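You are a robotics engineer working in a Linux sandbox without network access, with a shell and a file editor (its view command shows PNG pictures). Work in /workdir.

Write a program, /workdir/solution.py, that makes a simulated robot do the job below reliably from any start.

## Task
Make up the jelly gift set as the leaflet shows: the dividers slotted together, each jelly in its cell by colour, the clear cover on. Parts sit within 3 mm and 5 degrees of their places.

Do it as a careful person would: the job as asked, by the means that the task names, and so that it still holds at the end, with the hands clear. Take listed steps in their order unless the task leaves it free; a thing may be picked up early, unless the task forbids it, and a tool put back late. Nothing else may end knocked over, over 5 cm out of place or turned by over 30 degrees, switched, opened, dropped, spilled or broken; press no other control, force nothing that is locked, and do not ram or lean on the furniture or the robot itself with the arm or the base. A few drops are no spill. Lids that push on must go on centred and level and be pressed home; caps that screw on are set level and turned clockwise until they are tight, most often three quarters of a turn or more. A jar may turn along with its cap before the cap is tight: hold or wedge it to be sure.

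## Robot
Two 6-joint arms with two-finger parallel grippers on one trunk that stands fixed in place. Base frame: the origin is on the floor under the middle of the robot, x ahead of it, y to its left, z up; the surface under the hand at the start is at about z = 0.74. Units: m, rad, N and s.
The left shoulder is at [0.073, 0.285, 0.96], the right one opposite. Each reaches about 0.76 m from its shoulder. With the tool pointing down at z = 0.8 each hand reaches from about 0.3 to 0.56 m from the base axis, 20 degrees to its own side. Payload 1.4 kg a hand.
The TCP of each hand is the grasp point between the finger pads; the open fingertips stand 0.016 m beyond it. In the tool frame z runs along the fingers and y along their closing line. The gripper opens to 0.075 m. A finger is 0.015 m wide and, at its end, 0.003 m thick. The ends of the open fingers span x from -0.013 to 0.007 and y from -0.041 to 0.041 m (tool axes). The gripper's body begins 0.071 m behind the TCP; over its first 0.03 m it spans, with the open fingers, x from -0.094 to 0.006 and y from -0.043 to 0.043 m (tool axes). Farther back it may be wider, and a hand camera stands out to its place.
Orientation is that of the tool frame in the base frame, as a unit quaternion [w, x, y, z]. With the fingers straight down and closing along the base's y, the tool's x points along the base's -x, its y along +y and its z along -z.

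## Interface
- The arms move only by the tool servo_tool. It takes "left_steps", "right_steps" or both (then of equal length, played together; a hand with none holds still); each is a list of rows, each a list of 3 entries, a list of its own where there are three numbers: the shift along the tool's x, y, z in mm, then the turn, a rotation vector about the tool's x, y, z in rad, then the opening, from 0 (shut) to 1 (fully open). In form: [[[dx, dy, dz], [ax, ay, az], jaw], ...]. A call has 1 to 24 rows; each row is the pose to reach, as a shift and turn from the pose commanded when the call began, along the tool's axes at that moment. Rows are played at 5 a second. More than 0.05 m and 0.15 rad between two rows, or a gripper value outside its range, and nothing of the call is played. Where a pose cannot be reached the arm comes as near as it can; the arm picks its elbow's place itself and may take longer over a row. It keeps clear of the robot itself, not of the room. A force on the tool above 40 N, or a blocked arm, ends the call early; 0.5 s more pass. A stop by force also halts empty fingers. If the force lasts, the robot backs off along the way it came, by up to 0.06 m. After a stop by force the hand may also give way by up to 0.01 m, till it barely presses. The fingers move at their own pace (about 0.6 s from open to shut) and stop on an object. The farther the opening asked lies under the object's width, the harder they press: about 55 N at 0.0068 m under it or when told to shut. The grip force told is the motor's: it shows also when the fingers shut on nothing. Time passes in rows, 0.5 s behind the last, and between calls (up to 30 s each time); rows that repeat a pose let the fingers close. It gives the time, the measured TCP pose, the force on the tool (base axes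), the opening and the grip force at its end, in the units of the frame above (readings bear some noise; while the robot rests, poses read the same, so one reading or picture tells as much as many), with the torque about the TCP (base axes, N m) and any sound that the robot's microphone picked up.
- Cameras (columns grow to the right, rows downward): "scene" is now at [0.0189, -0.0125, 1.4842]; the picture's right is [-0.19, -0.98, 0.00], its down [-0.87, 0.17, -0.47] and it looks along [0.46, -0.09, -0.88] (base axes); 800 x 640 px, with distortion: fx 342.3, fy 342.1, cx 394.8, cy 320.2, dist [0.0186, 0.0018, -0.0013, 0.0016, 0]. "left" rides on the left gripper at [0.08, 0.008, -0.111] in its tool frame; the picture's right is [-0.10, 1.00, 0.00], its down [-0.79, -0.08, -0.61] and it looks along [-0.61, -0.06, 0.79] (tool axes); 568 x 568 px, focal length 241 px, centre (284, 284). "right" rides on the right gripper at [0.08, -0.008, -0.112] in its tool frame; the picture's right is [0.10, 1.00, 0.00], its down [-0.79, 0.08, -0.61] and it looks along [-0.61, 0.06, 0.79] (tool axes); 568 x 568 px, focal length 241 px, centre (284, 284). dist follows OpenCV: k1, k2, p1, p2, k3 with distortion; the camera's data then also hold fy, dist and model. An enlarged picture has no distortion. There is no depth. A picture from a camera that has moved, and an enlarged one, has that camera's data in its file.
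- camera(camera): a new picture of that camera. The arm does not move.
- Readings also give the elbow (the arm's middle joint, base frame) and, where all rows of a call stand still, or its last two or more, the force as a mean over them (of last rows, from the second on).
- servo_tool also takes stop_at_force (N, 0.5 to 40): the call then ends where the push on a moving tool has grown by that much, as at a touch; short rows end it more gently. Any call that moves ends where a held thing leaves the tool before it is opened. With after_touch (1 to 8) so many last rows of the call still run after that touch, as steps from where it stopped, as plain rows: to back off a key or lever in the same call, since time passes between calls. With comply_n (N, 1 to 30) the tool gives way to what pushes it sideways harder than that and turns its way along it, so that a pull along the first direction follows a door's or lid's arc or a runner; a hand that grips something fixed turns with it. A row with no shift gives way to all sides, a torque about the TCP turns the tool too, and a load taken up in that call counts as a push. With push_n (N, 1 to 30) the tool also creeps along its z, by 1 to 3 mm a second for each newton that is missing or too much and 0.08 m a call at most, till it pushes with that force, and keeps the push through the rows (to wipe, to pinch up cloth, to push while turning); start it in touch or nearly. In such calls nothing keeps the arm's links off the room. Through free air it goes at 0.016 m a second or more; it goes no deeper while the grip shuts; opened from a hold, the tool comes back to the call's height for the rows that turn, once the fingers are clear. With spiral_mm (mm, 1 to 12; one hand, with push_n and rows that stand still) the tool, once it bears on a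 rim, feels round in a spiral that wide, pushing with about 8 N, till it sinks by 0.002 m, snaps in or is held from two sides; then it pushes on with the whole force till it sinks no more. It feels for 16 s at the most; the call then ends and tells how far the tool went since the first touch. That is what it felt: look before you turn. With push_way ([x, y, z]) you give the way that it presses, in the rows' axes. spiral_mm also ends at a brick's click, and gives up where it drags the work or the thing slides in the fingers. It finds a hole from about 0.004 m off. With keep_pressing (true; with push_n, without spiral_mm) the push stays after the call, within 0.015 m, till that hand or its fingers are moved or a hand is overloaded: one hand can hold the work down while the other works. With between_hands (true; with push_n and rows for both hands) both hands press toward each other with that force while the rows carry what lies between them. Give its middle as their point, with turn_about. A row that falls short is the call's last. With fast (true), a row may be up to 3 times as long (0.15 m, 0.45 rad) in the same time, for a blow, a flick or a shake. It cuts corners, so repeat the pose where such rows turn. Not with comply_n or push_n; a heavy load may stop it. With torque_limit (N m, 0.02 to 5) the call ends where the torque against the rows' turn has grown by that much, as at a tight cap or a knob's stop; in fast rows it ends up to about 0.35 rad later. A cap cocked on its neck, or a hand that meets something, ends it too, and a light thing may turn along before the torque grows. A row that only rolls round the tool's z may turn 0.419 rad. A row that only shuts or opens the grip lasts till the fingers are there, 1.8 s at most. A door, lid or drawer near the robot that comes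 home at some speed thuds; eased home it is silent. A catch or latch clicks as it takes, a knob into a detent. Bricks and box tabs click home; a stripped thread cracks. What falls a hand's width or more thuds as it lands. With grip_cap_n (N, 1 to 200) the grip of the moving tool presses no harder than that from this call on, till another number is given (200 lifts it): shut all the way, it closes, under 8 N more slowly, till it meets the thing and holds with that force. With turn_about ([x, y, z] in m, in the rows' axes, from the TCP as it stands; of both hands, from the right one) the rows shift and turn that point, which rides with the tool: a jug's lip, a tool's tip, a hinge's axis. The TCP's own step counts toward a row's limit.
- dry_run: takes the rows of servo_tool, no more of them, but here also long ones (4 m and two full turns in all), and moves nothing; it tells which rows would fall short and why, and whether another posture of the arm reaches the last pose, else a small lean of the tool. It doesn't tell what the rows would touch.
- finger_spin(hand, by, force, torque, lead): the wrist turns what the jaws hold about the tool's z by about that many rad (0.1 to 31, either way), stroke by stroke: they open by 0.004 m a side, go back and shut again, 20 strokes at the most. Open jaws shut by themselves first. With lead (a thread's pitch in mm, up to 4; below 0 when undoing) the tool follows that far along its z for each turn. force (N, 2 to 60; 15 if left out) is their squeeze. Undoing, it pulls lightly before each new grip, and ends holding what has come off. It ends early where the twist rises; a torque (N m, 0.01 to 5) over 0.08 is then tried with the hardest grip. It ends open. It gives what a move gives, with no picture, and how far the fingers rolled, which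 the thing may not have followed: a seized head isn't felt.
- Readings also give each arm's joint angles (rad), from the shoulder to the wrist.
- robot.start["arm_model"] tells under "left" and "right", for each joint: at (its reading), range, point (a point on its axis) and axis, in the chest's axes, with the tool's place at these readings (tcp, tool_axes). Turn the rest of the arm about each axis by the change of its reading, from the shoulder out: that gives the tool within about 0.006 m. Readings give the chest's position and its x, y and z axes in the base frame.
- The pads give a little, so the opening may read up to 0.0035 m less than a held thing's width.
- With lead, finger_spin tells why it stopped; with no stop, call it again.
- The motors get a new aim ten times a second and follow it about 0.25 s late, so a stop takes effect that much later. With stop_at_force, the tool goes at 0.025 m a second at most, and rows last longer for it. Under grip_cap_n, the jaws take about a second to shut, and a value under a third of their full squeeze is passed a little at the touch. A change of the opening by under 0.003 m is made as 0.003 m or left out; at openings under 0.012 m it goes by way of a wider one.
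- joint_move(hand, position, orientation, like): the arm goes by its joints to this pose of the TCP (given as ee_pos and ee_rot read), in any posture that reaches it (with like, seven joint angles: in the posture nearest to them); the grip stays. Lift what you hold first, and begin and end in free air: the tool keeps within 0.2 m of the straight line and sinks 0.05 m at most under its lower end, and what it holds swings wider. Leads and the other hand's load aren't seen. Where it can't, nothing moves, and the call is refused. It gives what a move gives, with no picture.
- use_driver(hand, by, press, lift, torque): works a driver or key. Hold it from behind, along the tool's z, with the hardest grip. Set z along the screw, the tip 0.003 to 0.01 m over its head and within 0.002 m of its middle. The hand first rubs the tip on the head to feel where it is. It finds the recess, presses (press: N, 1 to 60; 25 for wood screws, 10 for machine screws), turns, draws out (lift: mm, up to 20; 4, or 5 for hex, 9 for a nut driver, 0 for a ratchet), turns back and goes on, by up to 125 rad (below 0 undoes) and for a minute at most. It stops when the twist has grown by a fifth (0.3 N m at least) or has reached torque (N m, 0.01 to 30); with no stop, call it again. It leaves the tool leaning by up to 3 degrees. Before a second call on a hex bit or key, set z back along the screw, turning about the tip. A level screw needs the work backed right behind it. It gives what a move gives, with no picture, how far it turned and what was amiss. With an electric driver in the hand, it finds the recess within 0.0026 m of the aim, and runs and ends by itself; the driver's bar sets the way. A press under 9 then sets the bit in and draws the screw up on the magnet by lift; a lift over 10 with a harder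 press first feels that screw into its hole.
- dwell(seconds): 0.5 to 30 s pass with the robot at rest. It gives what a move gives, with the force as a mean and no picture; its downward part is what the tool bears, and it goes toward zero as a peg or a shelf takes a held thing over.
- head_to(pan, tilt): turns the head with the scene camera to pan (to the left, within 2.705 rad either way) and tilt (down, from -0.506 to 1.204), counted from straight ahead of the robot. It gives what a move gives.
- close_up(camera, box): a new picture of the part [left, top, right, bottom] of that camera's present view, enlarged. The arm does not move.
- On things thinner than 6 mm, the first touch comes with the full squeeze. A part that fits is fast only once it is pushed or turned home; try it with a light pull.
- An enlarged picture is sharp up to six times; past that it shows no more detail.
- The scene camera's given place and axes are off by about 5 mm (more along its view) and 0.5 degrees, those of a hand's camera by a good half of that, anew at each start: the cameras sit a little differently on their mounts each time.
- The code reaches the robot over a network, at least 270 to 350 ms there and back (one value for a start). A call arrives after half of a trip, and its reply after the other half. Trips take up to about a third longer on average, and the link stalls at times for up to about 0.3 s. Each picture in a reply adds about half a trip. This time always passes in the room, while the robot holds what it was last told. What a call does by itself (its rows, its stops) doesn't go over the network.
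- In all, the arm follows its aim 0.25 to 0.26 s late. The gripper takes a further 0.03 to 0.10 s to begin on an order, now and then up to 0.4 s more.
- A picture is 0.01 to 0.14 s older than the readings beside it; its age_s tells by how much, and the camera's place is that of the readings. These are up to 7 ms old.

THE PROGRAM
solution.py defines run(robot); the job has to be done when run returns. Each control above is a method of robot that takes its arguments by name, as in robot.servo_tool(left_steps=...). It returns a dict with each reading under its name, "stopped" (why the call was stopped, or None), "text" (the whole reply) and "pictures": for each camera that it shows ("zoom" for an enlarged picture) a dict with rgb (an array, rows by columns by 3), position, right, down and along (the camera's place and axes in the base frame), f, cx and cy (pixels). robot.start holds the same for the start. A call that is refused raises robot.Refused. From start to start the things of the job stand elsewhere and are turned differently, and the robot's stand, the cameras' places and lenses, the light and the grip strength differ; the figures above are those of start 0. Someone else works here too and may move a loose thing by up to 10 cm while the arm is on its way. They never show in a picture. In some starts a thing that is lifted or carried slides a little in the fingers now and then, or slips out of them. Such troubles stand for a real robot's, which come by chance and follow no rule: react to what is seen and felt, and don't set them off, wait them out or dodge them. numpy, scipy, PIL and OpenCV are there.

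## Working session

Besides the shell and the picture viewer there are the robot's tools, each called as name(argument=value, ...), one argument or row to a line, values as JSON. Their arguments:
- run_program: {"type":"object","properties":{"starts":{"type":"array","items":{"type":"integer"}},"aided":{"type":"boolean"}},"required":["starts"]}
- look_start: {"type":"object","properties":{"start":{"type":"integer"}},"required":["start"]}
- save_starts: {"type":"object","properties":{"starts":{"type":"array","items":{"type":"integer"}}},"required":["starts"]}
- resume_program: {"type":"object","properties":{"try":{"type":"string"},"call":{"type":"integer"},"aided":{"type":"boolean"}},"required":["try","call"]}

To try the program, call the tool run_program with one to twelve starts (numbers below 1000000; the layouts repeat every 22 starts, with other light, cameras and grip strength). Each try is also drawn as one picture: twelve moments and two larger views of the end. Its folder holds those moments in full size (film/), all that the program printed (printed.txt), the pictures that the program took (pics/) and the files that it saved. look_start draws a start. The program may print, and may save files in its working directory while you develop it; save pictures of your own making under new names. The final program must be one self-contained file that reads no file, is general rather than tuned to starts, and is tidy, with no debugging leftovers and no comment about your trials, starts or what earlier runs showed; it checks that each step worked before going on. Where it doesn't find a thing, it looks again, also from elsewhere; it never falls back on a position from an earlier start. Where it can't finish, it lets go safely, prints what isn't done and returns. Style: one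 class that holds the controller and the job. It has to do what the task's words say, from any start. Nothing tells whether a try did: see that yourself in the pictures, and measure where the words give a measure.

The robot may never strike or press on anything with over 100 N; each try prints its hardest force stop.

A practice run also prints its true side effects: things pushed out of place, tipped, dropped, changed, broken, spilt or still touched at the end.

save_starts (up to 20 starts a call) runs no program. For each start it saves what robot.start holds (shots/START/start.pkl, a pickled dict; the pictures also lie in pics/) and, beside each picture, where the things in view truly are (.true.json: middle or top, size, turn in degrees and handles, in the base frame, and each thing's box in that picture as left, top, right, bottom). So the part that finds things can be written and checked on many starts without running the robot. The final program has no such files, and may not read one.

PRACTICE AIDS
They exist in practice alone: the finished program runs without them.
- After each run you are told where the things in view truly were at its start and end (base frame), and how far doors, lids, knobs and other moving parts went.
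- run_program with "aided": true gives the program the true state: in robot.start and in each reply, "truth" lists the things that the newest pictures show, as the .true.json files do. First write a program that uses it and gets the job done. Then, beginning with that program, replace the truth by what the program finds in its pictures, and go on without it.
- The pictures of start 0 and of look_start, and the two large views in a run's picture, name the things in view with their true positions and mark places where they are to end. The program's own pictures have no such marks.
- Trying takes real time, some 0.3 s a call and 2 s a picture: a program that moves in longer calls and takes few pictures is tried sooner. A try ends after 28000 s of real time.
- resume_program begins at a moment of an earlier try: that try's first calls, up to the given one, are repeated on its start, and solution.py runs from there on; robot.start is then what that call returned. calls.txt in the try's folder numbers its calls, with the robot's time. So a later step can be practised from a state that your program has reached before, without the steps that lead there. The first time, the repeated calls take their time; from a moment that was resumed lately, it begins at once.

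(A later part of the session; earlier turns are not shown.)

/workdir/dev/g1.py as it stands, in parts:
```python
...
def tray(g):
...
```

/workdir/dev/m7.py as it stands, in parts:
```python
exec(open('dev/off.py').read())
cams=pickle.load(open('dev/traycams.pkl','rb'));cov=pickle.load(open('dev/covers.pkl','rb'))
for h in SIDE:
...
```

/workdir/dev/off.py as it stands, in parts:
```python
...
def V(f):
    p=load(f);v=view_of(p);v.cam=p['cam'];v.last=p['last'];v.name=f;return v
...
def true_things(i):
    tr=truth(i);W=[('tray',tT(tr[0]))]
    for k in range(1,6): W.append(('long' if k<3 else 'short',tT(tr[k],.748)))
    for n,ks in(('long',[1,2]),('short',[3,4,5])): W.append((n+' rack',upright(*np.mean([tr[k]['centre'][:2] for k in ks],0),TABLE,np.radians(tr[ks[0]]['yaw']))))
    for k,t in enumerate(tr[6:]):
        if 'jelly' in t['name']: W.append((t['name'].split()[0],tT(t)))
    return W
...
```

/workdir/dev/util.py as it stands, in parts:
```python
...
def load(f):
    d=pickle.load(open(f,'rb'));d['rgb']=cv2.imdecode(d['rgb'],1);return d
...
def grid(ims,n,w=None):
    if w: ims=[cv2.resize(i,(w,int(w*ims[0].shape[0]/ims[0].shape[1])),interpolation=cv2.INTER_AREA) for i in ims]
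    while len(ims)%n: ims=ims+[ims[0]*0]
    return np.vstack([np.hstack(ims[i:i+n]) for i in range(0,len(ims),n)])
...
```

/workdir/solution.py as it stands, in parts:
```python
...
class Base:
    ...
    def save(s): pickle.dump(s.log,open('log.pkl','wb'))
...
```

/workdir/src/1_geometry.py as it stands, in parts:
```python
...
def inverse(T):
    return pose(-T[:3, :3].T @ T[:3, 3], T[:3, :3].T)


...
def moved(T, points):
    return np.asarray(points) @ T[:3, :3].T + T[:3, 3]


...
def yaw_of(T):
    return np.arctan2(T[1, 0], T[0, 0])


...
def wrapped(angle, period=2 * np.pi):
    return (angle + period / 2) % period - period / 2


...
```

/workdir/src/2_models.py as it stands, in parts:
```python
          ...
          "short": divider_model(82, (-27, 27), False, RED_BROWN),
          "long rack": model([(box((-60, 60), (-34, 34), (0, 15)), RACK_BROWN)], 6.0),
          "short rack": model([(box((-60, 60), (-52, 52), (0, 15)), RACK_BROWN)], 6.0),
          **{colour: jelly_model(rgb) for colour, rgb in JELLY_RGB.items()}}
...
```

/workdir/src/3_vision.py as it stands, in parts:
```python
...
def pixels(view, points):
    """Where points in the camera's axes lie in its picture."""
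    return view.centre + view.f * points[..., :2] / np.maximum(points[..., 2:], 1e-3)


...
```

```bash
cd /workdir && cat dev/base.py dev/e6.py dev/util.py && ls sv/0 && cat dev/e3.py | head -80
```

```text
import numpy as np, pickle, time
import cv2
from scipy.spatial.transform import Rotation as Rot
SIDE={'left':1.0,'right':-1.0}
QLO=np.array([-2.58,-1.535,0.30,-1.535,0.035,-2.059]);QHI=np.array([3.01,2.059,3.054,1.535,3.106,2.059])
def rot(v): return cv2.Rodrigues(np.asarray(v,float))[0]
def rvec(R): return Rot.from_matrix(R).as_rotvec()
def pose(R=np.eye(3),p=(0,0,0)):
    T=np.eye(4);T[:3,:3]=R;T[:3,3]=p;return T
def inv(T): return pose(T[:3,:3].T,-T[:3,:3].T@T[:3,3])
def qR(q): return Rot.from_quat([q[1],q[2],q[3],q[0]]).as_matrix()
DOWN=np.diag([-1.,1,-1])
def tool(p,az=0.,tilt=0.):
    return pose(rot([0,0,az])@rot([0,-tilt,0])@DOWN,p)
FORE=np.hypot(.245,.06);FA=np.arctan2(.06,.245)
def fk(h,q,frames=False):
    m=-SIDE[h]
    T=pose(rot([0,0,m*q[0]]),[.06,.3*SIDE[h],.96]);F=[T]
    T=T@pose(rot([0,q[1],0]),[.02,0,0]);F.append(T)
    T=T@pose(rot([0,q[2]-np.pi/2,0]),[0,0,.264]);F.append(T)
    T=T@pose(rot([0,q[3]-np.pi/2,0]),[.245,0,.06]);F.append(T)
    T=T@pose(rot([-m*(q[4]-np.pi/2),0,0]),[0,0,-.074]);F.append(T)
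    T=T@pose(rot([0,0,-m*q[5]]));F.append(T)
    T=T@pose(DOWN,[-.044,0,-.1663])
    return (T,F) if frames else T
def ik(h,T):
    m=-SIDE[h]
    C=T[:3,3]+T[:3,:3]@[-.044,0,-.1663]-[.06,.3*SIDE[h],.96]
    a=np.arctan2(C[1],C[0]);R=rot([0,0,-a])@T[:3,:3];z=R[:,2]
    tilt=np.arctan2(z[0],-z[2]);yaw=np.arcsin(np.clip(z[1],-1,1))
    wx=np.hypot(C[0],C[1])-.02-.074*np.sin(tilt);wz=C[2]+.074*np.cos(tilt)
    d=np.hypot(wx,wz);c=(d*d-.264**2-FORE**2)/(2*.264*FORE)
    if abs(c)>1: return None
    b=np.arccos(c)
    q2=np.arctan2(wx,wz)-np.arctan2(FORE*np.sin(b),.264+FORE*c);q3=b+FA
    M=(rot([0,-tilt,0])@rot([yaw,0,0])).T@R@DOWN
    q=np.array([m*a,q2,q3,np.pi-tilt-q2-q3,np.pi/2-m*yaw,-m*np.arctan2(M[1,0],M[0,0])])
    return q if (q>=QLO).all() and (q<=QHI).all() else None
class Base:
    def __init__(s,robot):
        s.r=robot;s.last=dict(robot.start);s.log=[];s.jaw={h:min(1,robot.start[h+'_width']/.075) for h in SIDE}
    def call(s,name,**kw):
        r=getattr(s.r,name)(**kw)
        s.last.update({k:v for k,v in r.items() if k not in('pictures',)})
        s.log.append((name,kw,{k:v for k,v in r.items() if k!='pictures'},{c:{k:v for k,v in p.items() if k!='rgb'} for c,p in r.get('pictures',{}).items()},dict(q={h:s.q(h) for h in SIDE})))
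        if r.get('stopped'): print('STOP',name,r['stopped'])
        return r
    def q(s,h): return np.delete(np.array(s.last[h+'_joint angles']),2)
    def T(s,h): return pose(qR(s.last[h+'_ee_rot']),s.last[h+'_ee_pos'])
    def rows(s,h,Ts,jaw=None):
        I=inv(s.T(h));jaw=s.jaw[h] if jaw is None else jaw;s.jaw[h]=jaw
        return [[((I@T)[:3,3]*1000).tolist(),rvec((I@T)[:3,:3]).tolist(),jaw] for T in Ts]
    def play(s,h,Ts,jaw=None,**kw):
        for i in range(0,len(Ts),24):
            r=s.call('servo_tool',**{h+'_steps':s.rows(h,Ts[i:i+24],jaw)},**kw)
            if r['stopped']: break
        return r
    def line(s,A,B,step=.03,turn=.12):
        w=rvec(A[:3,:3].T@B[:3,:3]);n=int(max(1,np.ceil(max(np.linalg.norm(B[:3,3]-A[:3,3])/step,np.linalg.norm(w)/turn))))
        return [pose(A[:3,:3]@rot(w*k/n),A[:3,3]+(B[:3,3]-A[:3,3])*k/n) for k in range(1,n+1)]
    def go(s,h,T,jaw=None,step=.03,hold=0,**kw):
        return s.play(h,s.line(s.T(h),T,step)+[T]*hold,jaw,**kw)
    def goq(s,h,T,jaw=None,hold=0):
        q0=s.q(h);q1=ik(h,T);n=1
        while True:
            Ts=[fk(h,q0+(q1-q0)*k/n) for k in range(n+1)]
            if all(np.linalg.norm(a[:3,3]-b[:3,3])<.04 and np.linalg.norm(rvec(a[:3,:3].T@b[:3,:3]))<.13 for a,b in zip(Ts,Ts[1:])): break
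            n+=1
        return s.play(h,Ts[1:]+[T]*hold,jaw)
    def pic(s,cam,name=None,box=None):
        r=s.call('camera',camera=cam) if box is None else s.call('close_up',camera=cam,box=[int(b) for b in box])
        p=list(r['pictures'].values())[0]
        if name:
            d=dict(p);d['rgb']=cv2.imencode('.png',p['rgb'])[1];d['last']={k:v for k,v in s.last.items() if k not in('pictures','text','arm_model')};d['cam']=cam
            pickle.dump(d,open(name+'.pk','wb'))
        return p
    def park(s):
        s.goq('left',tool([.25,.45,.98],.65))
        s.goq('right',tool([.16,-.54,.98],-1.1))
    def save(s): pickle.dump(s.log,open('log.pkl','wb'))
def project(p,X):
    d=np.asarray(X)-p['position'];z=d@p['along']
    return np.stack([p['cx']+p['f']*(d@p['right'])/z,p['cy']+p['f']*(d@p['down'])/z],-1)
def boxof(p,X):
    u=project(p,X);return np.r_[u.min(0),u.max(0)]
def dT(x): return pose(rot(x[3:]),x[:3])
OFF=np.radians([-0.3,-0.16+.42,-0.7+.54,1.51+.025,-0.25,1.03]);BASE=dT(np.r_[np.array([14.31,-2.65,-6.75])/1e3,np.radians([-.05,-.68,.23])])
def cmd(T): return fk('right',ik('right',inv(BASE)@T)-OFF)
def run(robot):
    b=Base(robot);h='right'
    def true(): return BASE@fk(h,b.q(h)+OFF)
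    def show(tag):
        T=b.T(h);print(tag,'pos',(T[:3,3]*1e3).round(1),'true',(true()[:3,3]*1e3).round(1),'q',b.q(h).round(3),'F',b.last[h+'_contact_force'],'w',b.last[h+'_width'],b.last[h+'_grip_force'],b.last['time'])
    b.goq('left',tool([.25,.45,.98],.65))
    def to(T,jaw=None,n=2,**kw):
        for k in range(n): r=b.go(h,cmd(T),jaw,step=.02,**kw)
        return r
    b.call('servo_tool',right_steps=[[[0,0,0],[0,0,0],0.]]);show('empty shut')
    tl=lambda p,a:tool(p,a,.45)
    D=np.array([.348,-.017]);az=np.radians(74)
    b.goq(h,cmd(tl([*D,.85],az)),jaw=.3);to(tl([*D,.85],az),n=1);b.pic(h,'d0')
    to(tl([*D,.778],az));show('ddown');b.pic(h,'d1')
    b.call('servo_tool',right_steps=[[[0,0,0],[0,0,0],0.]]);b.jaw[h]=0.;show('dgrip');b.pic(h,'d2')
    to(tl([*D,.83],az));show('dlift');b.pic(h,'d3')
    az=np.radians(92);P=np.array([.501,-.044])+.027*np.array([np.sin(az),-np.cos(az)])
    to(tl([*P,.83],az));to(tl([*P,.81],az));show('above');b.pic(h,'d4')
    p=b.pic('scene');B=boxof(p,np.r_[.501,-.044,.77]+.14*np.vstack([np.eye(3),-np.eye(3)]));b.pic('scene','d4s',B)
    for z in(.802,.796,.79,.783,.775,.772):
        r=to(tl([*P,z],az),n=1);show('in%.3f'%z)
    b.pic(h,'d5');b.pic('scene','d5s',B)
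    b.call('servo_tool',right_steps=[[[0,0,0],[0,0,0],.3]]);b.jaw[h]=.3
    to(tl([*P,.85],az),n=1);b.pic('scene','d6s',B)
    W=np.array([.501,-.044])-.083*np.array([np.sin(az),-np.cos(az)])
    to(tl([*W,.85],az),.4);to(tl([*W,.775],az));b.call('servo_tool',right_steps=[[[0,0,0],[0,0,0],0.]],grip_cap_n=25);b.jaw[h]=0.;show('wall')
    to(tl([W[0]-.005,W[1]-.02,.775],az),n=1);show('drag')
    b.call('servo_tool',right_steps=[[[0,0,0],[0,0,0],.4]]);b.jaw[h]=.4
    to(tl([*W,.88],az),n=1);b.pic('scene','d7s',B)
    b.save()
import pickle, cv2, numpy as np, json, glob, os
np.set_printoptions(precision=4,suppress=True,linewidth=170)
def load(f):
    d=pickle.load(open(f,'rb'));d['rgb']=cv2.imdecode(d['rgb'],1);return d
def save(f,im): cv2.imwrite(f,np.ascontiguousarray(im[...,::-1]))
def grid(ims,n,w=None):
    if w: ims=[cv2.resize(i,(w,int(w*ims[0].shape[0]/ims[0].shape[1])),interpolation=cv2.INTER_AREA) for i in ims]
    while len(ims)%n: ims=ims+[ims[0]*0]
    return np.vstack([np.hstack(ims[i:i+n]) for i in range(0,len(ims),n)])
def truth(i): return json.load(open(f'/workdir/shots/{i%22}/pics/000_scene.true.json'))['things']
def topview(p,z,x0,x1,y0,y1,res):
    X,Y=np.meshgrid(np.arange(x1,x0,-res),np.arange(y1,y0,-res),indexing='ij')
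    u=project(p,np.stack([X,Y,0*X+z],-1)).astype(np.float32)
    return cv2.remap(p['rgb'],u[...,0],u[...,1],cv2.INTER_LINEAR)
L0.pk
L0z.pk
L1.pk
L1z.pk
L2.pk
L2z.pk
R0.pk
R0z.pk
R1.pk
R1z.pk
R2.pk
R2z.pk
R3.pk
R3z.pk
calls.txt
cover.pk
film
film.png
fl.pk
fr.pk
l.pk
log.pkl
long.pk
pics
printed.txt
r.pk
s.pk
short.pk
solution.py
tray.pk
def ball(c,r): return np.array(c)+r*np.vstack([np.eye(3),-np.eye(3)])
def run(robot):
    b=Base(robot);b.park()
    p=b.pic('scene','s')
    def zoom(cam,name,c,r):
        q=b.pic(cam,name+'_f');bx=boxof(q,ball(c,r));W=q['rgb'].shape
        bx=np.clip(bx,0,[W[1],W[0],W[1],W[0]])
        try: b.pic(cam,name,bx)
        except robot.Refused as e: print(name,e)
    b.pic('right','fo',[170,230,400,420]);b.pic('left','fol',[170,230,400,420])
    b.go('right',b.T('right'),0,hold=4);b.pic('right','fc',[170,230,400,420]);b.go('right',b.T('right'),1,hold=4)
    # side view of the gripper
    for n,(R,P) in enumerate([(rot([0,0,.5])@rot([0,-1.2,0])@rot([0,0,1.57])@DOWN,[.45,-.08,1.08]),(rot([0,0,.5])@rot([0,-1.2,0])@DOWN,[.45,-.08,1.08]),(rot([0,0,1.5])@rot([0,-1.4,0])@DOWN,[.4,-.0,1.08]),(rot([0,0,1.5])@rot([0,-1.57,0])@rot([0,0,-1.0])@DOWN,[.4,-.0,1.08]),(rot([0,0,1.5])@rot([0,-1.57,0])@rot([0,0,1.2])@DOWN,[.38,-.0,1.08])]):
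        T=pose(R,P)
        if ik('right',T) is None: print('no',n);continue
        b.goq('right',T);zoom('scene','g%d'%n,(T@[0,0,-.06,1])[:3],.12)
    b.goq('right',tool([.45,-.2,.95],0,.2))
    # tray: centre .501 -.044
    for n,(P,a,t,c,r) in enumerate([([.52,-.05,.85],0,.2,[.58,-.04,.765],.03),([.5,-.05,.85],1.57,0,[.5,.065,.765],.045),([.5,-.05,.85],1.57,0,[.42,-.15,.765],.03),([.5,-.08,.83],0,0,[.42,-.1,.765],.03),([.5,-.1,.82],0.8,0.2,[.58,.065,.76],.035),([.33,-.03,.86],0,0,[.33,-.012,.76],.12),([.3,-.2,.85],1.3,0,[.33,-.07,.76],.06),([.4,-.3,.84],0,.5,[.57,-.21,.76],.035),([.53,0.04,.88],1.1,.5,[.605,.218,.8],.04),([.53,0.04,.88],1.1,.5,[.6,.15,.77],.1)]):
        T=tool(P,a,t)
        if ik('right',T) is None: print('no',n);continue
        b.goq('right',T);zoom('right','t%d'%n,c,r)
    b.goq('right',tool([.45,-.2,.95],0,.2));b.park()
    for n,(P,a,t,c,r) in enumerate([([.53,.22,.88],0,.2,[.605,.218,.8],.04),([.53,.22,.88],0,.2,[.605,.218,.77],.13),([.3,.22,.86],0,0,[.32,.22,.76],.09),([.57,.2,.88],-1.1,0.4,[.605,.218,.8],.05)]):
        T=tool(P,a,t)
        if ik('left',T) is None: print('no',n);continue
        b.goq('left',T);zoom('left','l%d'%n,c,r)
    b.save()
```

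View /workdir/start0/pics/000_scene.png

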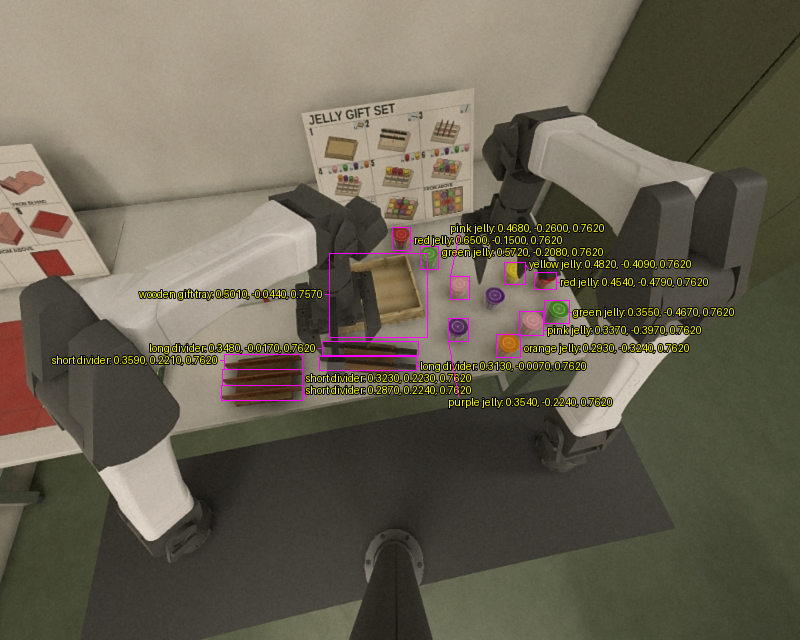

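```bash
cd /workdir && cat dev/d1.py; cat > dev/g3.py <<'E'
exec(open('dev/off.py').read())
ims=[]
for i in (0,1,5,21):
    ims+= [load(f'sv/{i}/{n}.pk')['rgb'] for n in 'slr']
print([m.shape for m in ims])
ims=[cv2.resize(m,(600,480)) for m in ims]
save('v/a.png',grid(ims,3))
E
rm -f v/a.png; python3 dev/g3.py; cat sv/0/solution.py | tail -45
```

```text
exec(open('dev/off.py').read())
cams=pickle.load(open('dev/traycams.pkl','rb'))
X,Y=np.meshgrid(np.arange(.15,.95,.002),np.arange(-.72,.6,.002),indexing='ij');ims=[]
for i in range(0,22,2):
    C=cams[f'sv/{i}/tray.pk'];top=np.zeros(X.shape+(3,),'float32');bh=np.zeros(X.shape,'float32')
    for n in 'lr':
        v=V(f'sv/{i}/{n}.pk');u=pixels(v,moved(inverse(C),np.stack([X,Y,0*X+.74],-1))).astype('float32');ok=((u>0)&(u<v.size-1)).all(2)
        top[ok]=cv2.remap(v.rgb,u,None,1)[ok]
        g=np.log(cv2.GaussianBlur(v.rgb.mean(2),(0,0),.6)+10);b=cv2.morphologyEx(g,cv2.MORPH_BLACKHAT,np.ones((5,5)));b=cv2.dilate(b,np.ones((3,3)))
        bh[ok]=cv2.remap(b,u,None,1)[ok]
    top[bh>.06]=(255,0,255)
    ims.append(top[::-1,::-1].astype('uint8'))
save('v/a.png',grid(ims,3))
[(640, 800, 3), (640, 800, 3), (640, 800, 3), (640, 800, 3), (640, 800, 3), (640, 800, 3), (640, 800, 3), (640, 800, 3), (640, 800, 3), (640, 800, 3), (640, 800, 3), (640, 800, 3)]
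        p=list(r['pictures'].values())[0]
        if name:
            d=dict(p);d['rgb']=cv2.imencode('.png',p['rgb'])[1];d['last']={k:v for k,v in s.last.items() if k not in('pictures','text','arm_model')};d['cam']=cam
            pickle.dump(d,open(name+'.pk','wb'))
        return p
    def park(s):
        s.goq('left',tool([.25,.45,.98],.65))
        s.goq('right',tool([.16,-.54,.98],-1.1))
    def save(s): pickle.dump(s.log,open('log.pkl','wb'))
def project(p,X):
    d=np.asarray(X)-p['position'];z=d@p['along']
    return np.stack([p['cx']+p['f']*(d@p['right'])/z,p['cy']+p['f']*(d@p['down'])/z],-1)
def boxof(p,X):
    u=project(p,X);return np.r_[u.min(0),u.max(0)]
def ball(c,r): return np.array(c)+r*np.vstack([np.eye(3),-np.eye(3)])
def run(robot):
    b=Base(robot);tr=robot.start['truth']
    tr=tr['things'] if isinstance(tr,dict) else tr
    b.park()
    p=b.pic('scene','s')
    b.pic('scene','l',boxof(p,[[x,y,.76] for x in(.22,.80) for y in(-.15,.45)]))
    b.pic('scene','r',boxof(p,[[x,y,.76] for x in(.22,.82) for y in(-.64,-.05)]))
    t=np.array(tr[0]['centre']);lo=(np.array(tr[1]['centre'])+tr[2]['centre'])/2;sh=np.array(tr[4]['centre'])
    b.pic('scene','tray',boxof(p,ball(t,.14)));b.pic('scene','long',boxof(p,ball(lo,.13)));b.pic('scene','short',boxof(p,ball(sh,.11)))
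    b.pic('scene','cover',boxof(p,ball([t[0]+.07,.23,.77],.2)))
    def look(h,name,c,daz,z,back,zoom=None):
        a=np.arctan2(c[1]-.3*SIDE[h],c[0]-.06)+daz
        for bk in np.arange(back,.25,.02):
          for tilt in (0,.15,.3):
            T=tool([c[0]-bk*np.cos(a-daz),c[1]-bk*np.sin(a-daz),z],a,tilt)
            if ik(h,T) is not None:
                b.goq(h,T);b.pic(h,name);
                if zoom: b.pic(h,name+'z',zoom)
                return
    F=[195,235,375,345]
    b.pic('left','fl',F);b.pic('right','fr',F)
    look('right','R0',[.45,-.35],0,.95,0,F)
    look('right','R1',t,0,.92,0.02,[110,0,460,350])
    look('right','R2',t,.9,.86,0.,[110,0,460,350])
    look('right','R3',lo,.7,.86,0.,[110,0,460,350])
    b.goq('right',tool([.4,-.3,.97],0,0));b.goq('right',tool([.16,-.54,.98],-1.1))
    look('left','L0',[t[0]+.07,.23],0,.92,0,[110,0,460,350])
    look('left','L1',sh,-1.2,.86,0,[110,0,460,350])
    look('left','L2',t,-.5,.88,0,F)
    b.save()
```

View /workdir/v/a.png

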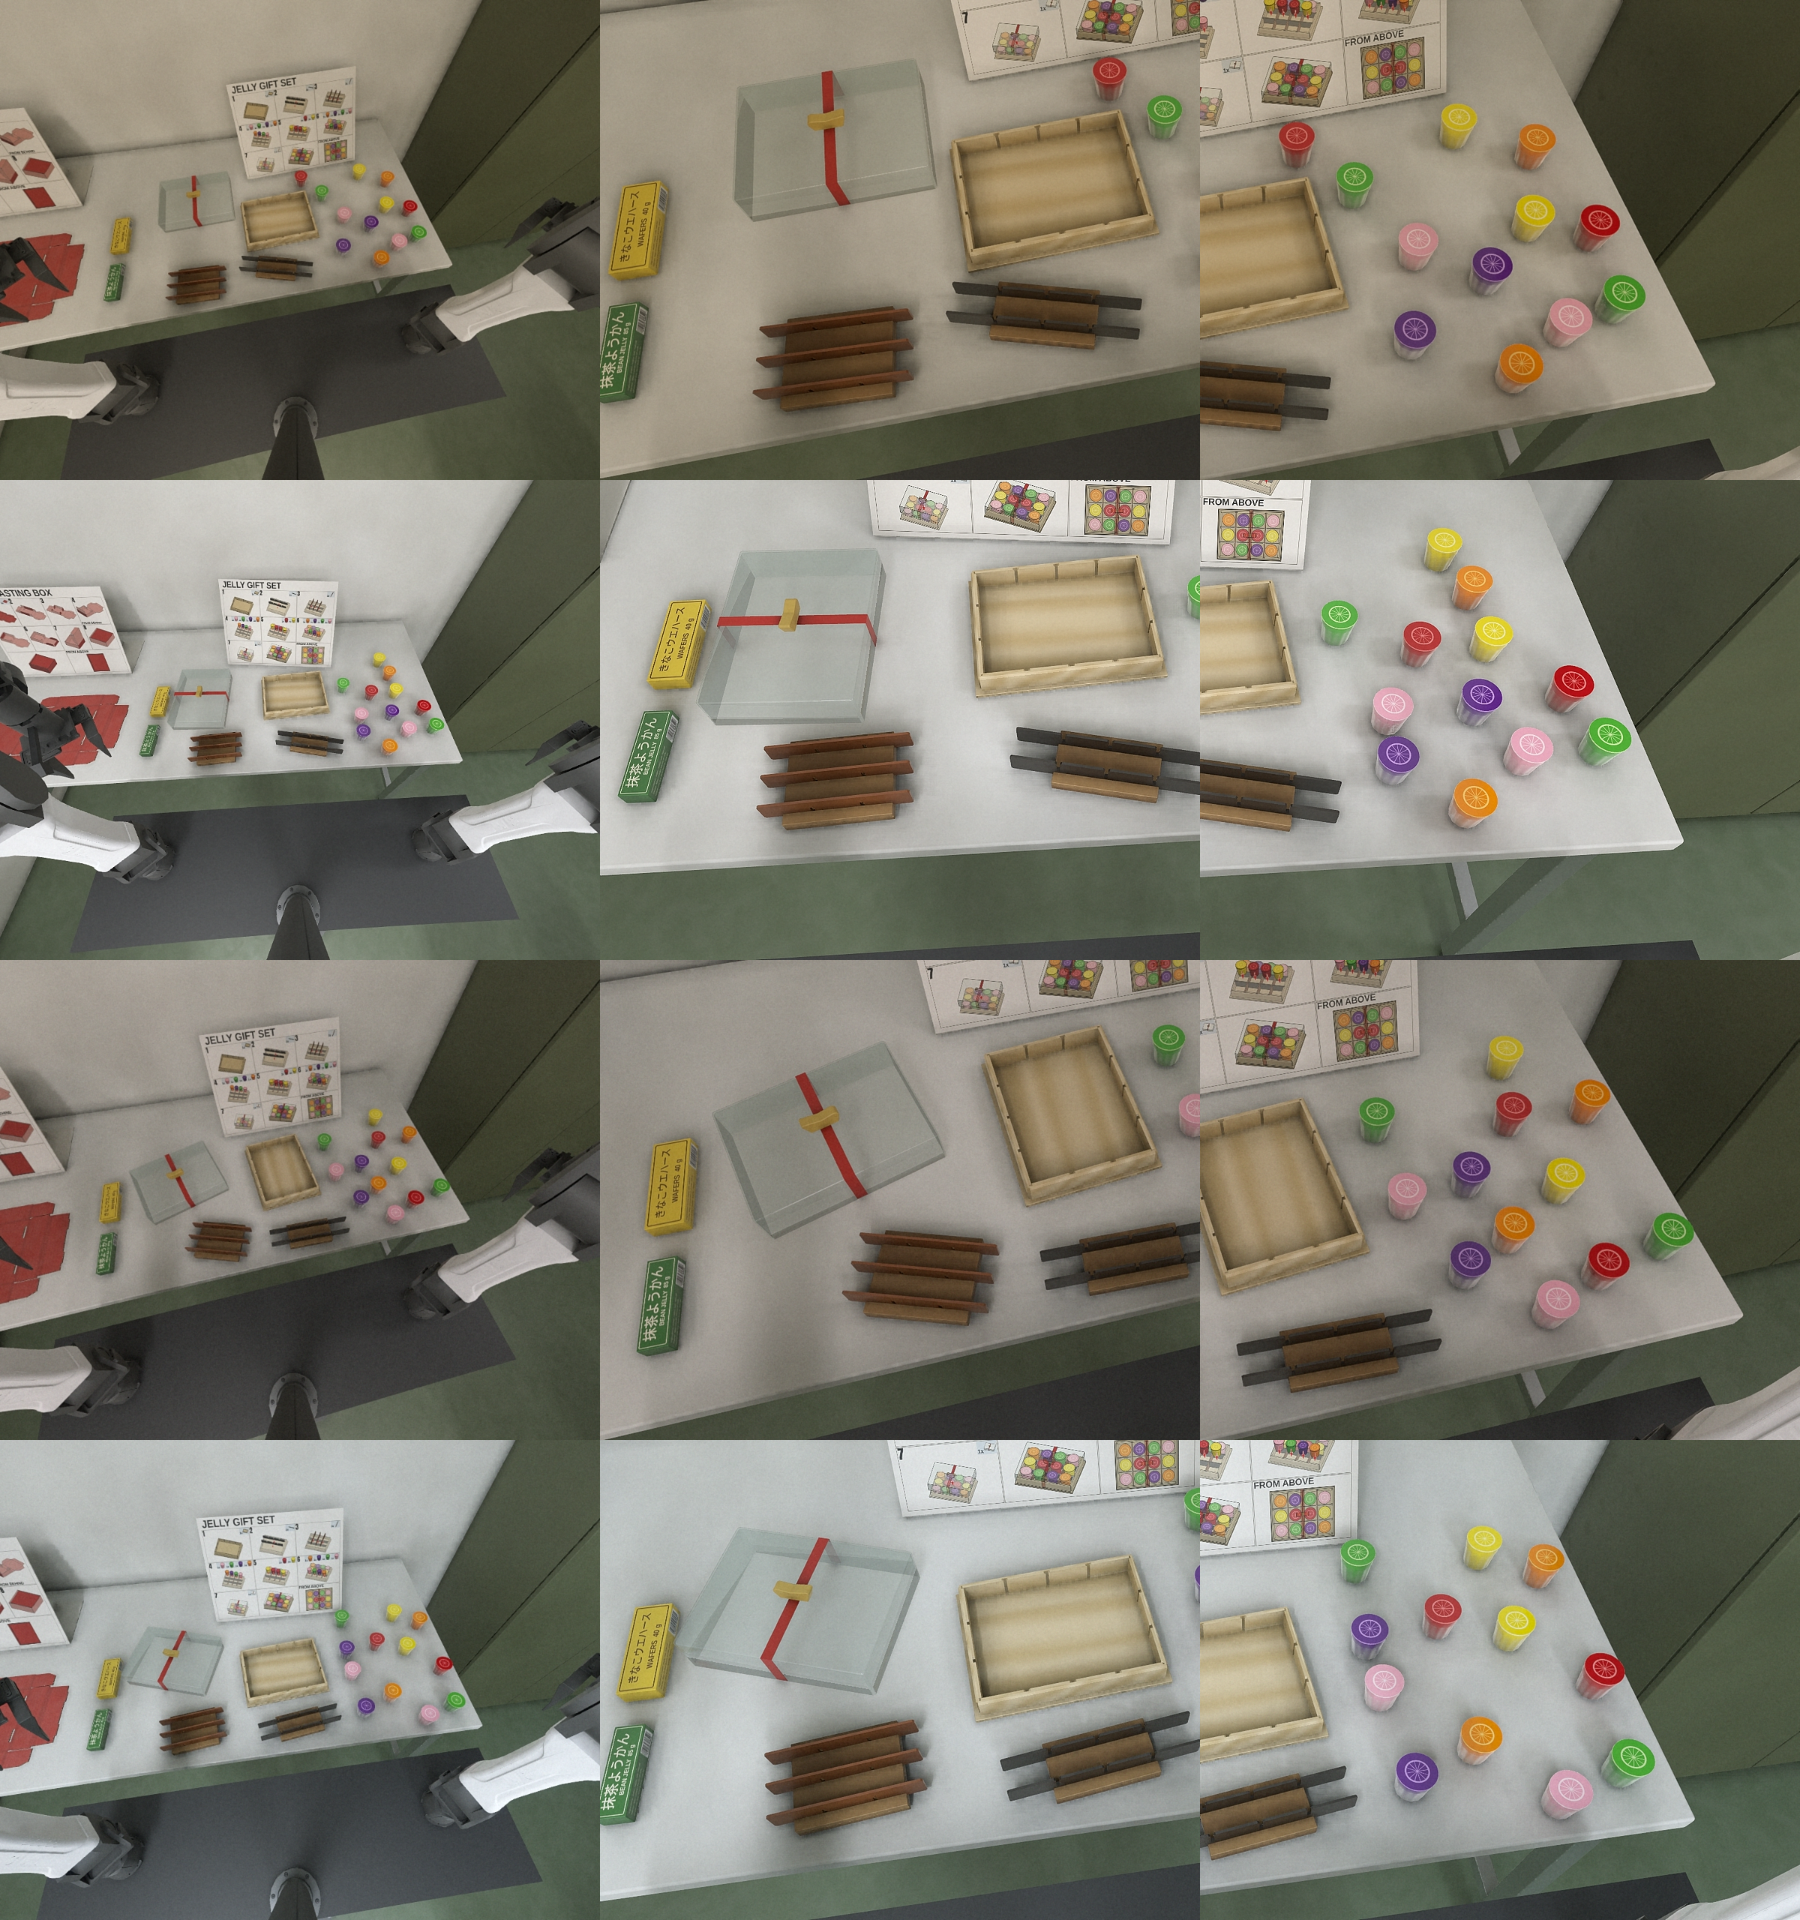

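```bash
cd /workdir && cat > src/4_search.py <<'E'
# ---------------------------------------------------------------- searching the table

CELL = 0.002
GRID = np.stack(np.meshgrid(np.arange(0.15, 0.95, CELL), np.arange(-0.72, 0.6, CELL), indexing="ij"), -1)
TINTS = {"table": TABLE_RGB, "shadow": 0.72 * TABLE_RGB, "floor": (60, 68, 48), "wood": (167, 145, 109),
         "shaded wood": (125, 100, 64), "long": (55, 46, 37), "short": (91, 57, 36), "rack": (91, 68, 44),
         "bow": (166, 137, 71), **JELLY_RGB}
# For each kind: its tints, and the height, half length and half width of the patch that it makes.
PATCHES = {"tray": (("wood", "shaded wood", "bow"), 0.018, 0.119, 0.093),
           "cover": (("red", "bow"), 0.052, 0.007, 0.090),
           "short rack": (("rack", "short", "long"), 0.012, 0.062, 0.054),
           "long rack": (("rack", "short", "long"), 0.012, 0.062, 0.036),
           "long": (("long",), 0.025, 0.109, 0.005),
           "short": (("short",), 0.025, 0.082, 0.005),
           **{colour: ((colour,), JELLY_HEIGHT, 0.0225, 0.0225) for colour in JELLY_RGB}}


def from_above(image, view, camera, height):
    """Lays a picture on a level plane over the table; 0 where the plane is out of view."""
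    points = np.dstack([GRID, np.full(GRID.shape[:2], TABLE + height)])
    return cv2.remap(image, pixels(view, moved(inverse(camera), points)).astype(np.float32), None, cv2.INTER_LINEAR)


def tints_of(view):
    """For each tint, how well each pixel has it, with the table taken for the white balance."""
    samples = view.rgb[::4, ::4].reshape(-1, 3)
    grey = samples[np.ptp(samples, axis=1) <= np.maximum(0.27 * samples.max(1), np.ptp(samples, axis=1).min())]
    white = np.median(grey[grey.sum(1) >= 0.7 * np.percentile(grey.sum(1), 90)], axis=0) + 1
    axes = np.array([[0.15, 0.15, 0.15], [0.7, 0.0, -0.7], [-0.7, 1.4, -0.7]])
    seen = (np.log(cv2.GaussianBlur(view.rgb, (0, 0), 1.0) / white + 0.15) @ axes.T).astype(np.float32)
    known = (np.log(np.array(list(TINTS.values())) / TABLE_RGB + 0.15) @ axes.T).astype(np.float32)
    scores = (2 * seen @ known.T - (known ** 2).sum(1)) / (2 * 0.05 ** 2)
    weights = np.exp(scores - scores.max(2, keepdims=True))
    return dict(zip(TINTS, np.moveaxis(weights / weights.sum(2, keepdims=True), 2, 0)))


def patches(kind, sights, count):
    """The most likely places (x, y, yaw) of a kind of thing in sights, each (view, camera, tints)."""
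    names, height, length, width = PATCHES[kind]
    image = np.max([from_above(sum(tints[name] for name in names), view, camera, height)
                    for view, camera, tints in sights], axis=0)
    steps = np.arange(-(reach := int((np.hypot(length, width) + 0.02) / CELL)), reach + 1) * CELL
    x, y = np.meshgrid(steps, steps, indexing="ij")
    yaws = np.radians(np.arange(0, 1 if kind in JELLY_RGB else 180, 3))
    scores = []
    for yaw in yaws:
        along, across = x * np.cos(yaw) + y * np.sin(yaw), y * np.cos(yaw) - x * np.sin(yaw)
        beyond = np.hypot(x, y) - length if kind in JELLY_RGB else np.maximum(abs(along) - length, abs(across) - width)
        inside, around = (beyond > -0.014) & (beyond < 0), (beyond > 0.003) & (beyond < 0.012)
        scores.append(cv2.filter2D(image, -1, inside / inside.sum() - around / around.sum(),
                                   borderType=cv2.BORDER_CONSTANT))
    best, yaw = np.max(scores, axis=0), yaws[np.argmax(scores, axis=0)]
    peaks = (best == ndimage.maximum_filter(best, 17)) & (best > 0.2)
    return np.c_[GRID[peaks], yaw[peaks]][np.argsort(-best[peaks])[:count]], np.sort(best[peaks])[::-1][:count]
E
cat > dev/d2.py <<'E'
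exec(open('dev/off.py').read())
covers=pickle.load(open('dev/covers.pkl','rb'))
N={'tray':1,'cover':1,'long':2,'short':3,'long rack':1,'short rack':1,**{c:2 for c in JELLY_RGB}}
for i in range(22):
    t=time.time();S=[]
    for n in 'lr':
        v=V(f'sv/{i}/{n}.pk');S.append((v,v.stated,tints_of(v)))
    W=true_things(i)+[('cover',covers[i])];out=[]
    for k,n in N.items():
        P,s=patches(k,S,n+1);Ts=[T for kk,T in W if kk==k];e=[]
        for T in Ts:
            j=np.argmin(np.linalg.norm(P[:,:2]-T[:2,3],axis=1));e.append((np.linalg.norm(P[j,:2]-T[:2,3])*1e3,0 if k in JELLY_RGB else abs(np.degrees(wrapped(P[j,2]-yaw_of(T),np.pi))),j))
        e=np.max(e,0) if e else np.zeros(3)
        out.append('%s %d%s %.0f/%.0f%s'%(k[:2]+k[5:7]*(' ' in k),e[0],'' if k in JELLY_RGB else '/%d'%e[1],100*s[min(n,len(s))-1],100*s[n] if len(s)>n else 0,'!' if e[2]>=n else ''))
    print(i,'|'.join(out),'%.1f'%(time.time()-t))
E
python3 dev/d2.py
```

```text
0 tr 11/0 73/45|co 13/1 67/44|lo 10/1 87/79|sh 10/0 70/24|lora 12/1 67/53|sh r 11/0 75/41|or 11 63/36|pu 12 90/0|gr 13 80/0|pi 14 89/24|ye 12 42/21|re 14 91/25 4.2
1 tr 12/0 65/24|co 10/0 72/45|lo 7/0 89/87|sh 9/0 79/0|lora 6/0 56/49|sh r 9/0 66/38|or 8 59/34|pu 8 90/0|gr 7 75/0|pi 5 86/24|ye 152 44/0|re 7 86/24 4.2
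2 tr 8/0 70/45|co 7/0 69/42|lo 6/0 94/74|sh 7/0 67/0|lora 7/0 59/53|sh r 7/0 78/40|or 5 59/0|pu 5 88/0|gr 6 72/0|pi 8 88/27|ye 4 37/0|re 6 86/25 4.0
3 tr 2/3 68/33|co 5/0 68/66|lo 5/0 92/51|sh 5/0 76/0|lora 2/0 53/51|sh r 5/0 70/37|or 2 61/0|pu 3 85/0|gr 2 79/0|pi 1 87/0|ye 3 53/0|re 0 86/24 4.1
4 tr 5/0 68/31|co 3/0 70/44|lo 4/0 91/71|sh 5/1 67/21|lora 5/0 55/55|sh r 3/0 69/39|or 5 59/0|pu 5 86/0|gr 7 76/0|pi 7 89/24|ye 6 57/0|re 8 87/25 4.4
5 tr 13/1 72/45|co 14/0 70/68|lo 10/0 91/60|sh 14/0 70/21|lora 10/0 78/55|sh r 11/0 66/43|or 11 58/27|pu 10 89/0|gr 14 73/0|pi 15 88/26|ye 123 30/30!|re 16 89/26 4.2
6 tr 9/0 72/43|co 14/1 67/40|lo 6/0 92/75|sh 9/0 66/66!|lora 7/0 80/54|sh r 12/0 74/45|or 2 55/0|pu 5 80/0|gr 11 67/0|pi 7 82/26|ye 2 44/0|re 5 82/24 4.5
7 tr 13/0 79/28|co 13/0 73/43|lo 10/0 92/72|sh 11/0 72/21|lora 13/0 52/50!|sh r 11/0 70/37|or 10 59/0|pu 11 82/0|gr 14 71/0|pi 15 85/23|ye 14 43/38!|re 16 83/25 4.4
8 tr 1/0 65/44|co 7/0 71/44|lo 9/0 94/59|sh 9/0 73/25|lora 7/0 74/57|sh r 7/0 68/43|or 9 48/37|pu 8 87/0|gr 10 78/0|pi 9 86/25|ye 11 46/33|re 10 89/24 4.4
9 tr 5/0 72/46|co 3/0 68/43|lo 5/0 89/63|sh 4/0 66/31|lora 3/0 54/47|sh r 1/0 60/39|or 5 44/32|pu 6 86/0|gr 9 64/0|pi 8 87/28|ye 116 39/29!|re 9 82/24 4.4
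10 tr 3/3 69/27|co 3/0 72/42|lo 4/0 90/66|sh 2/0 75/0|lora 5/1 74/54|sh r 5/0 69/43|or 2 60/24|pu 4 85/0|gr 3 82/0|pi 5 91/29|ye 2 30/30!|re 4 82/25 4.1
11 tr 16/0 73/45|co 10/0 74/44|lo 8/0 95/92|sh 11/0 69/0|lora 6/0 68/51|sh r 8/0 71/42|or 6 53/26|pu 6 93/0|gr 8 79/0|pi 7 90/28|ye 10 37/33!|re 8 93/26 4.1
12 tr 14/0 72/46|co 15/1 69/47|lo 14/0 95/70|sh 17/1 69/26|lora 13/0 71/53|sh r 14/0 77/43|or 14 53/27|pu 14 88/0|gr 15 78/0|pi 16 89/27|ye 16 40/37|re 19 84/25 4.1
13 tr 18/3 65/25|co 21/0 71/42|lo 11/2 84/69|sh 12/1 77/21|lora 13/2 57/51|sh r 14/1 61/37|or 11 46/21|pu 10 83/0|gr 21 71/0|pi 16 87/25|ye 16 48/39|re 17 83/24 4.2
14 tr 15/0 67/46|co 12/0 69/66|lo 10/0 89/59|sh 12/1 73/23|lora 7/0 62/49|sh r 10/0 64/42|or 4 42/23|pu 6 88/0|gr 7 75/0|pi 4 90/25|ye 5 45/39|re 6 89/25 4.0
15 tr 4/0 75/46|co 2/0 70/69|lo 2/0 93/76|sh 5/0 76/0|lora 4/0 67/55|sh r 5/0 74/42|or 1 62/27|pu 0 88/0|gr 3 77/0|pi 3 88/27|ye 262 66/0|re 3 84/24 3.9
16 tr 6/0 70/70!|co 15/0 67/43|lo 7/0 94/62|sh 12/0 79/0|lora 5/0 56/46|sh r 7/0 51/47|or 6 46/37|pu 7 83/0|gr 8 68/0|pi 6 88/25|ye 214 52/0|re 7 75/23 3.7
17 tr 9/1 75/46|co 6/1 68/43|lo 8/0 91/58|sh 9/0 69/54|lora 10/0 53/45|sh r 7/0 54/38|or 12 49/0|pu 9 85/0|gr 11 75/0|pi 13 83/24|ye 99 29/29!|re 13 88/24 3.8
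18 tr 11/0 67/46|co 9/0 73/44|lo 2/0 92/51|sh 9/0 73/0|lora 3/0 59/53|sh r 3/0 65/40|or 2 65/21|pu 0 90/0|gr 7 71/0|pi 2 85/24|ye 7 39/0|re 4 88/24 3.7
19 tr 6/0 72/46|co 4/1 67/43|lo 9/0 84/62|sh 4/1 55/22|lora 8/0 78/63|sh r 5/0 71/42|or 9 42/0|pu 8 89/0|gr 12 70/0|pi 9 93/25|ye 16 59/0|re 11 90/25 3.8
20 tr 10/0 75/22|co 9/1 68/39|lo 7/0 90/83|sh 9/1 67/0|lora 9/0 69/54|sh r 7/0 72/42|or 8 43/23|pu 9 83/0|gr 11 73/0|pi 11 87/26|ye 10 23/23!|re 11 81/23 3.7
21 tr 6/1 79/27|co 49/45 67/42!|lo 8/0 93/66|sh 5/0 71/0|lora 6/0 64/50|sh r 4/3 67/42|or 10 51/39|pu 10 84/0|gr 14 63/0|pi 12 89/36|ye 128 42/0|re 12 79/22 3.8
```

```bash
cd /workdir && cat > dev/d3.py <<'E'
exec(open('dev/off.py').read())
cams=pickle.load(open('dev/traycams.pkl','rb'))
D={c:[] for c in JELLY_RGB}
for i in range(22):
    v=V(f'sv/{i}/r.pk');C=cams[f'sv/{i}/tray.pk']@inverse(V(f'sv/{i}/tray.pk').stated)@v.stated
    samples = v.rgb[::4, ::4].reshape(-1, 3)
    grey = samples[np.ptp(samples, axis=1) <= np.maximum(0.27 * samples.max(1), np.ptp(samples, axis=1).min())]
    white = np.median(grey[grey.sum(1) >= 0.7 * np.percentile(grey.sum(1), 90)], axis=0) + 1
    row=[]
    for k,T in true_things(i):
        if k in JELLY_RGB:
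            a=np.linspace(0,6.28,30);u=pixels(v,moved(inverse(C)@T,np.c_[.018*np.cos(a),.018*np.sin(a),0*a+.044])).astype(int)
            c=np.median(v.rgb[np.clip(u[:,1],0,639),np.clip(u[:,0],0,799)],0)/white*TABLE_RGB;D[k].append(c)
            if k in('yellow','orange'): row.append(c.astype(int).tolist())
    print(i,white,row)
for k in D: print(k,np.percentile(D[k],[3,50,97],axis=0).astype(int).tolist())
E
python3 dev/d3.py
```

```text
0 [157. 147. 130.] [[185, 104, 7], [194, 173, 26], [196, 175, 3]]
1 [189. 187. 181.] [[187, 108, 26], [184, 165, 37], [192, 171, 30]]
2 [170. 162. 152.] [[188, 108, 27], [192, 172, 30], [193, 172, 27]]
3 [188. 182. 174.] [[185, 111, 35], [186, 168, 18], [186, 168, 7]]
4 [169. 163. 152.] [[191, 110, 29], [189, 168, 1], [195, 173, 0]]
5 [149. 143. 135.] [[197, 109, 3], [191, 170, 34], [200, 176, 3]]
6 [194. 187. 178.] [[178, 105, 34], [192, 174, 27], [193, 175, 0]]
7 [196. 188. 181.] [[183, 108, 31], [191, 175, 25], [192, 177, 27]]
8 [171. 167. 161.] [[195, 112, 0], [193, 174, 1], [195, 175, 20]]
9 [161. 152. 143.] [[198, 109, 0], [188, 168, 38], [190, 170, 33]]
10 [170. 167. 166.] [[193, 116, 39], [193, 175, 36], [197, 180, 32]]
11 [145. 146. 145.] [[194, 108, 13], [188, 166, 33], [201, 179, 0]]
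12 [168. 162. 144.] [[190, 109, 33], [200, 178, 3]]
13 [161. 154. 143.] [[191, 108, 0], [190, 170, 22], [195, 173, 0]]
14 [167. 163. 156.] [[194, 109, 0], [194, 173, 22], [198, 177, 0]]
15 [174. 165. 153.] [[195, 113, 21], [186, 166, 36], [196, 176, 0]]
16 [192. 185. 174.] [[181, 104, 29], [182, 161, 40], [188, 167, 2]]
17 [187. 189. 190.] [[185, 113, 15], [183, 169, 33], [184, 170, 14]]
18 [170. 163. 152.] [[192, 110, 30], [190, 169, 31], [197, 175, 0]]
19 [144. 141. 133.] [[183, 102, 28], [192, 170, 1], [192, 170, 0]]
20 [162. 155. 147.] [[189, 110, 28], [189, 170, 37], [198, 178, 2]]
21 [176. 179. 175.] [[188, 110, 26], [190, 172, 54], [189, 169, 28]]
orange [[180, 103, 0], [189, 109, 26], [198, 114, 36]]
purple [[83, 49, 100], [88, 53, 105], [91, 59, 110]]
green [[62, 134, 35], [71, 140, 48], [81, 149, 58]]
pink [[186, 130, 135], [196, 138, 144], [203, 145, 150]]
yellow [[184, 165, 0], [192, 172, 22], [200, 179, 39]]
red [[146, 11, 13], [154, 41, 39], [162, 52, 49]]
```

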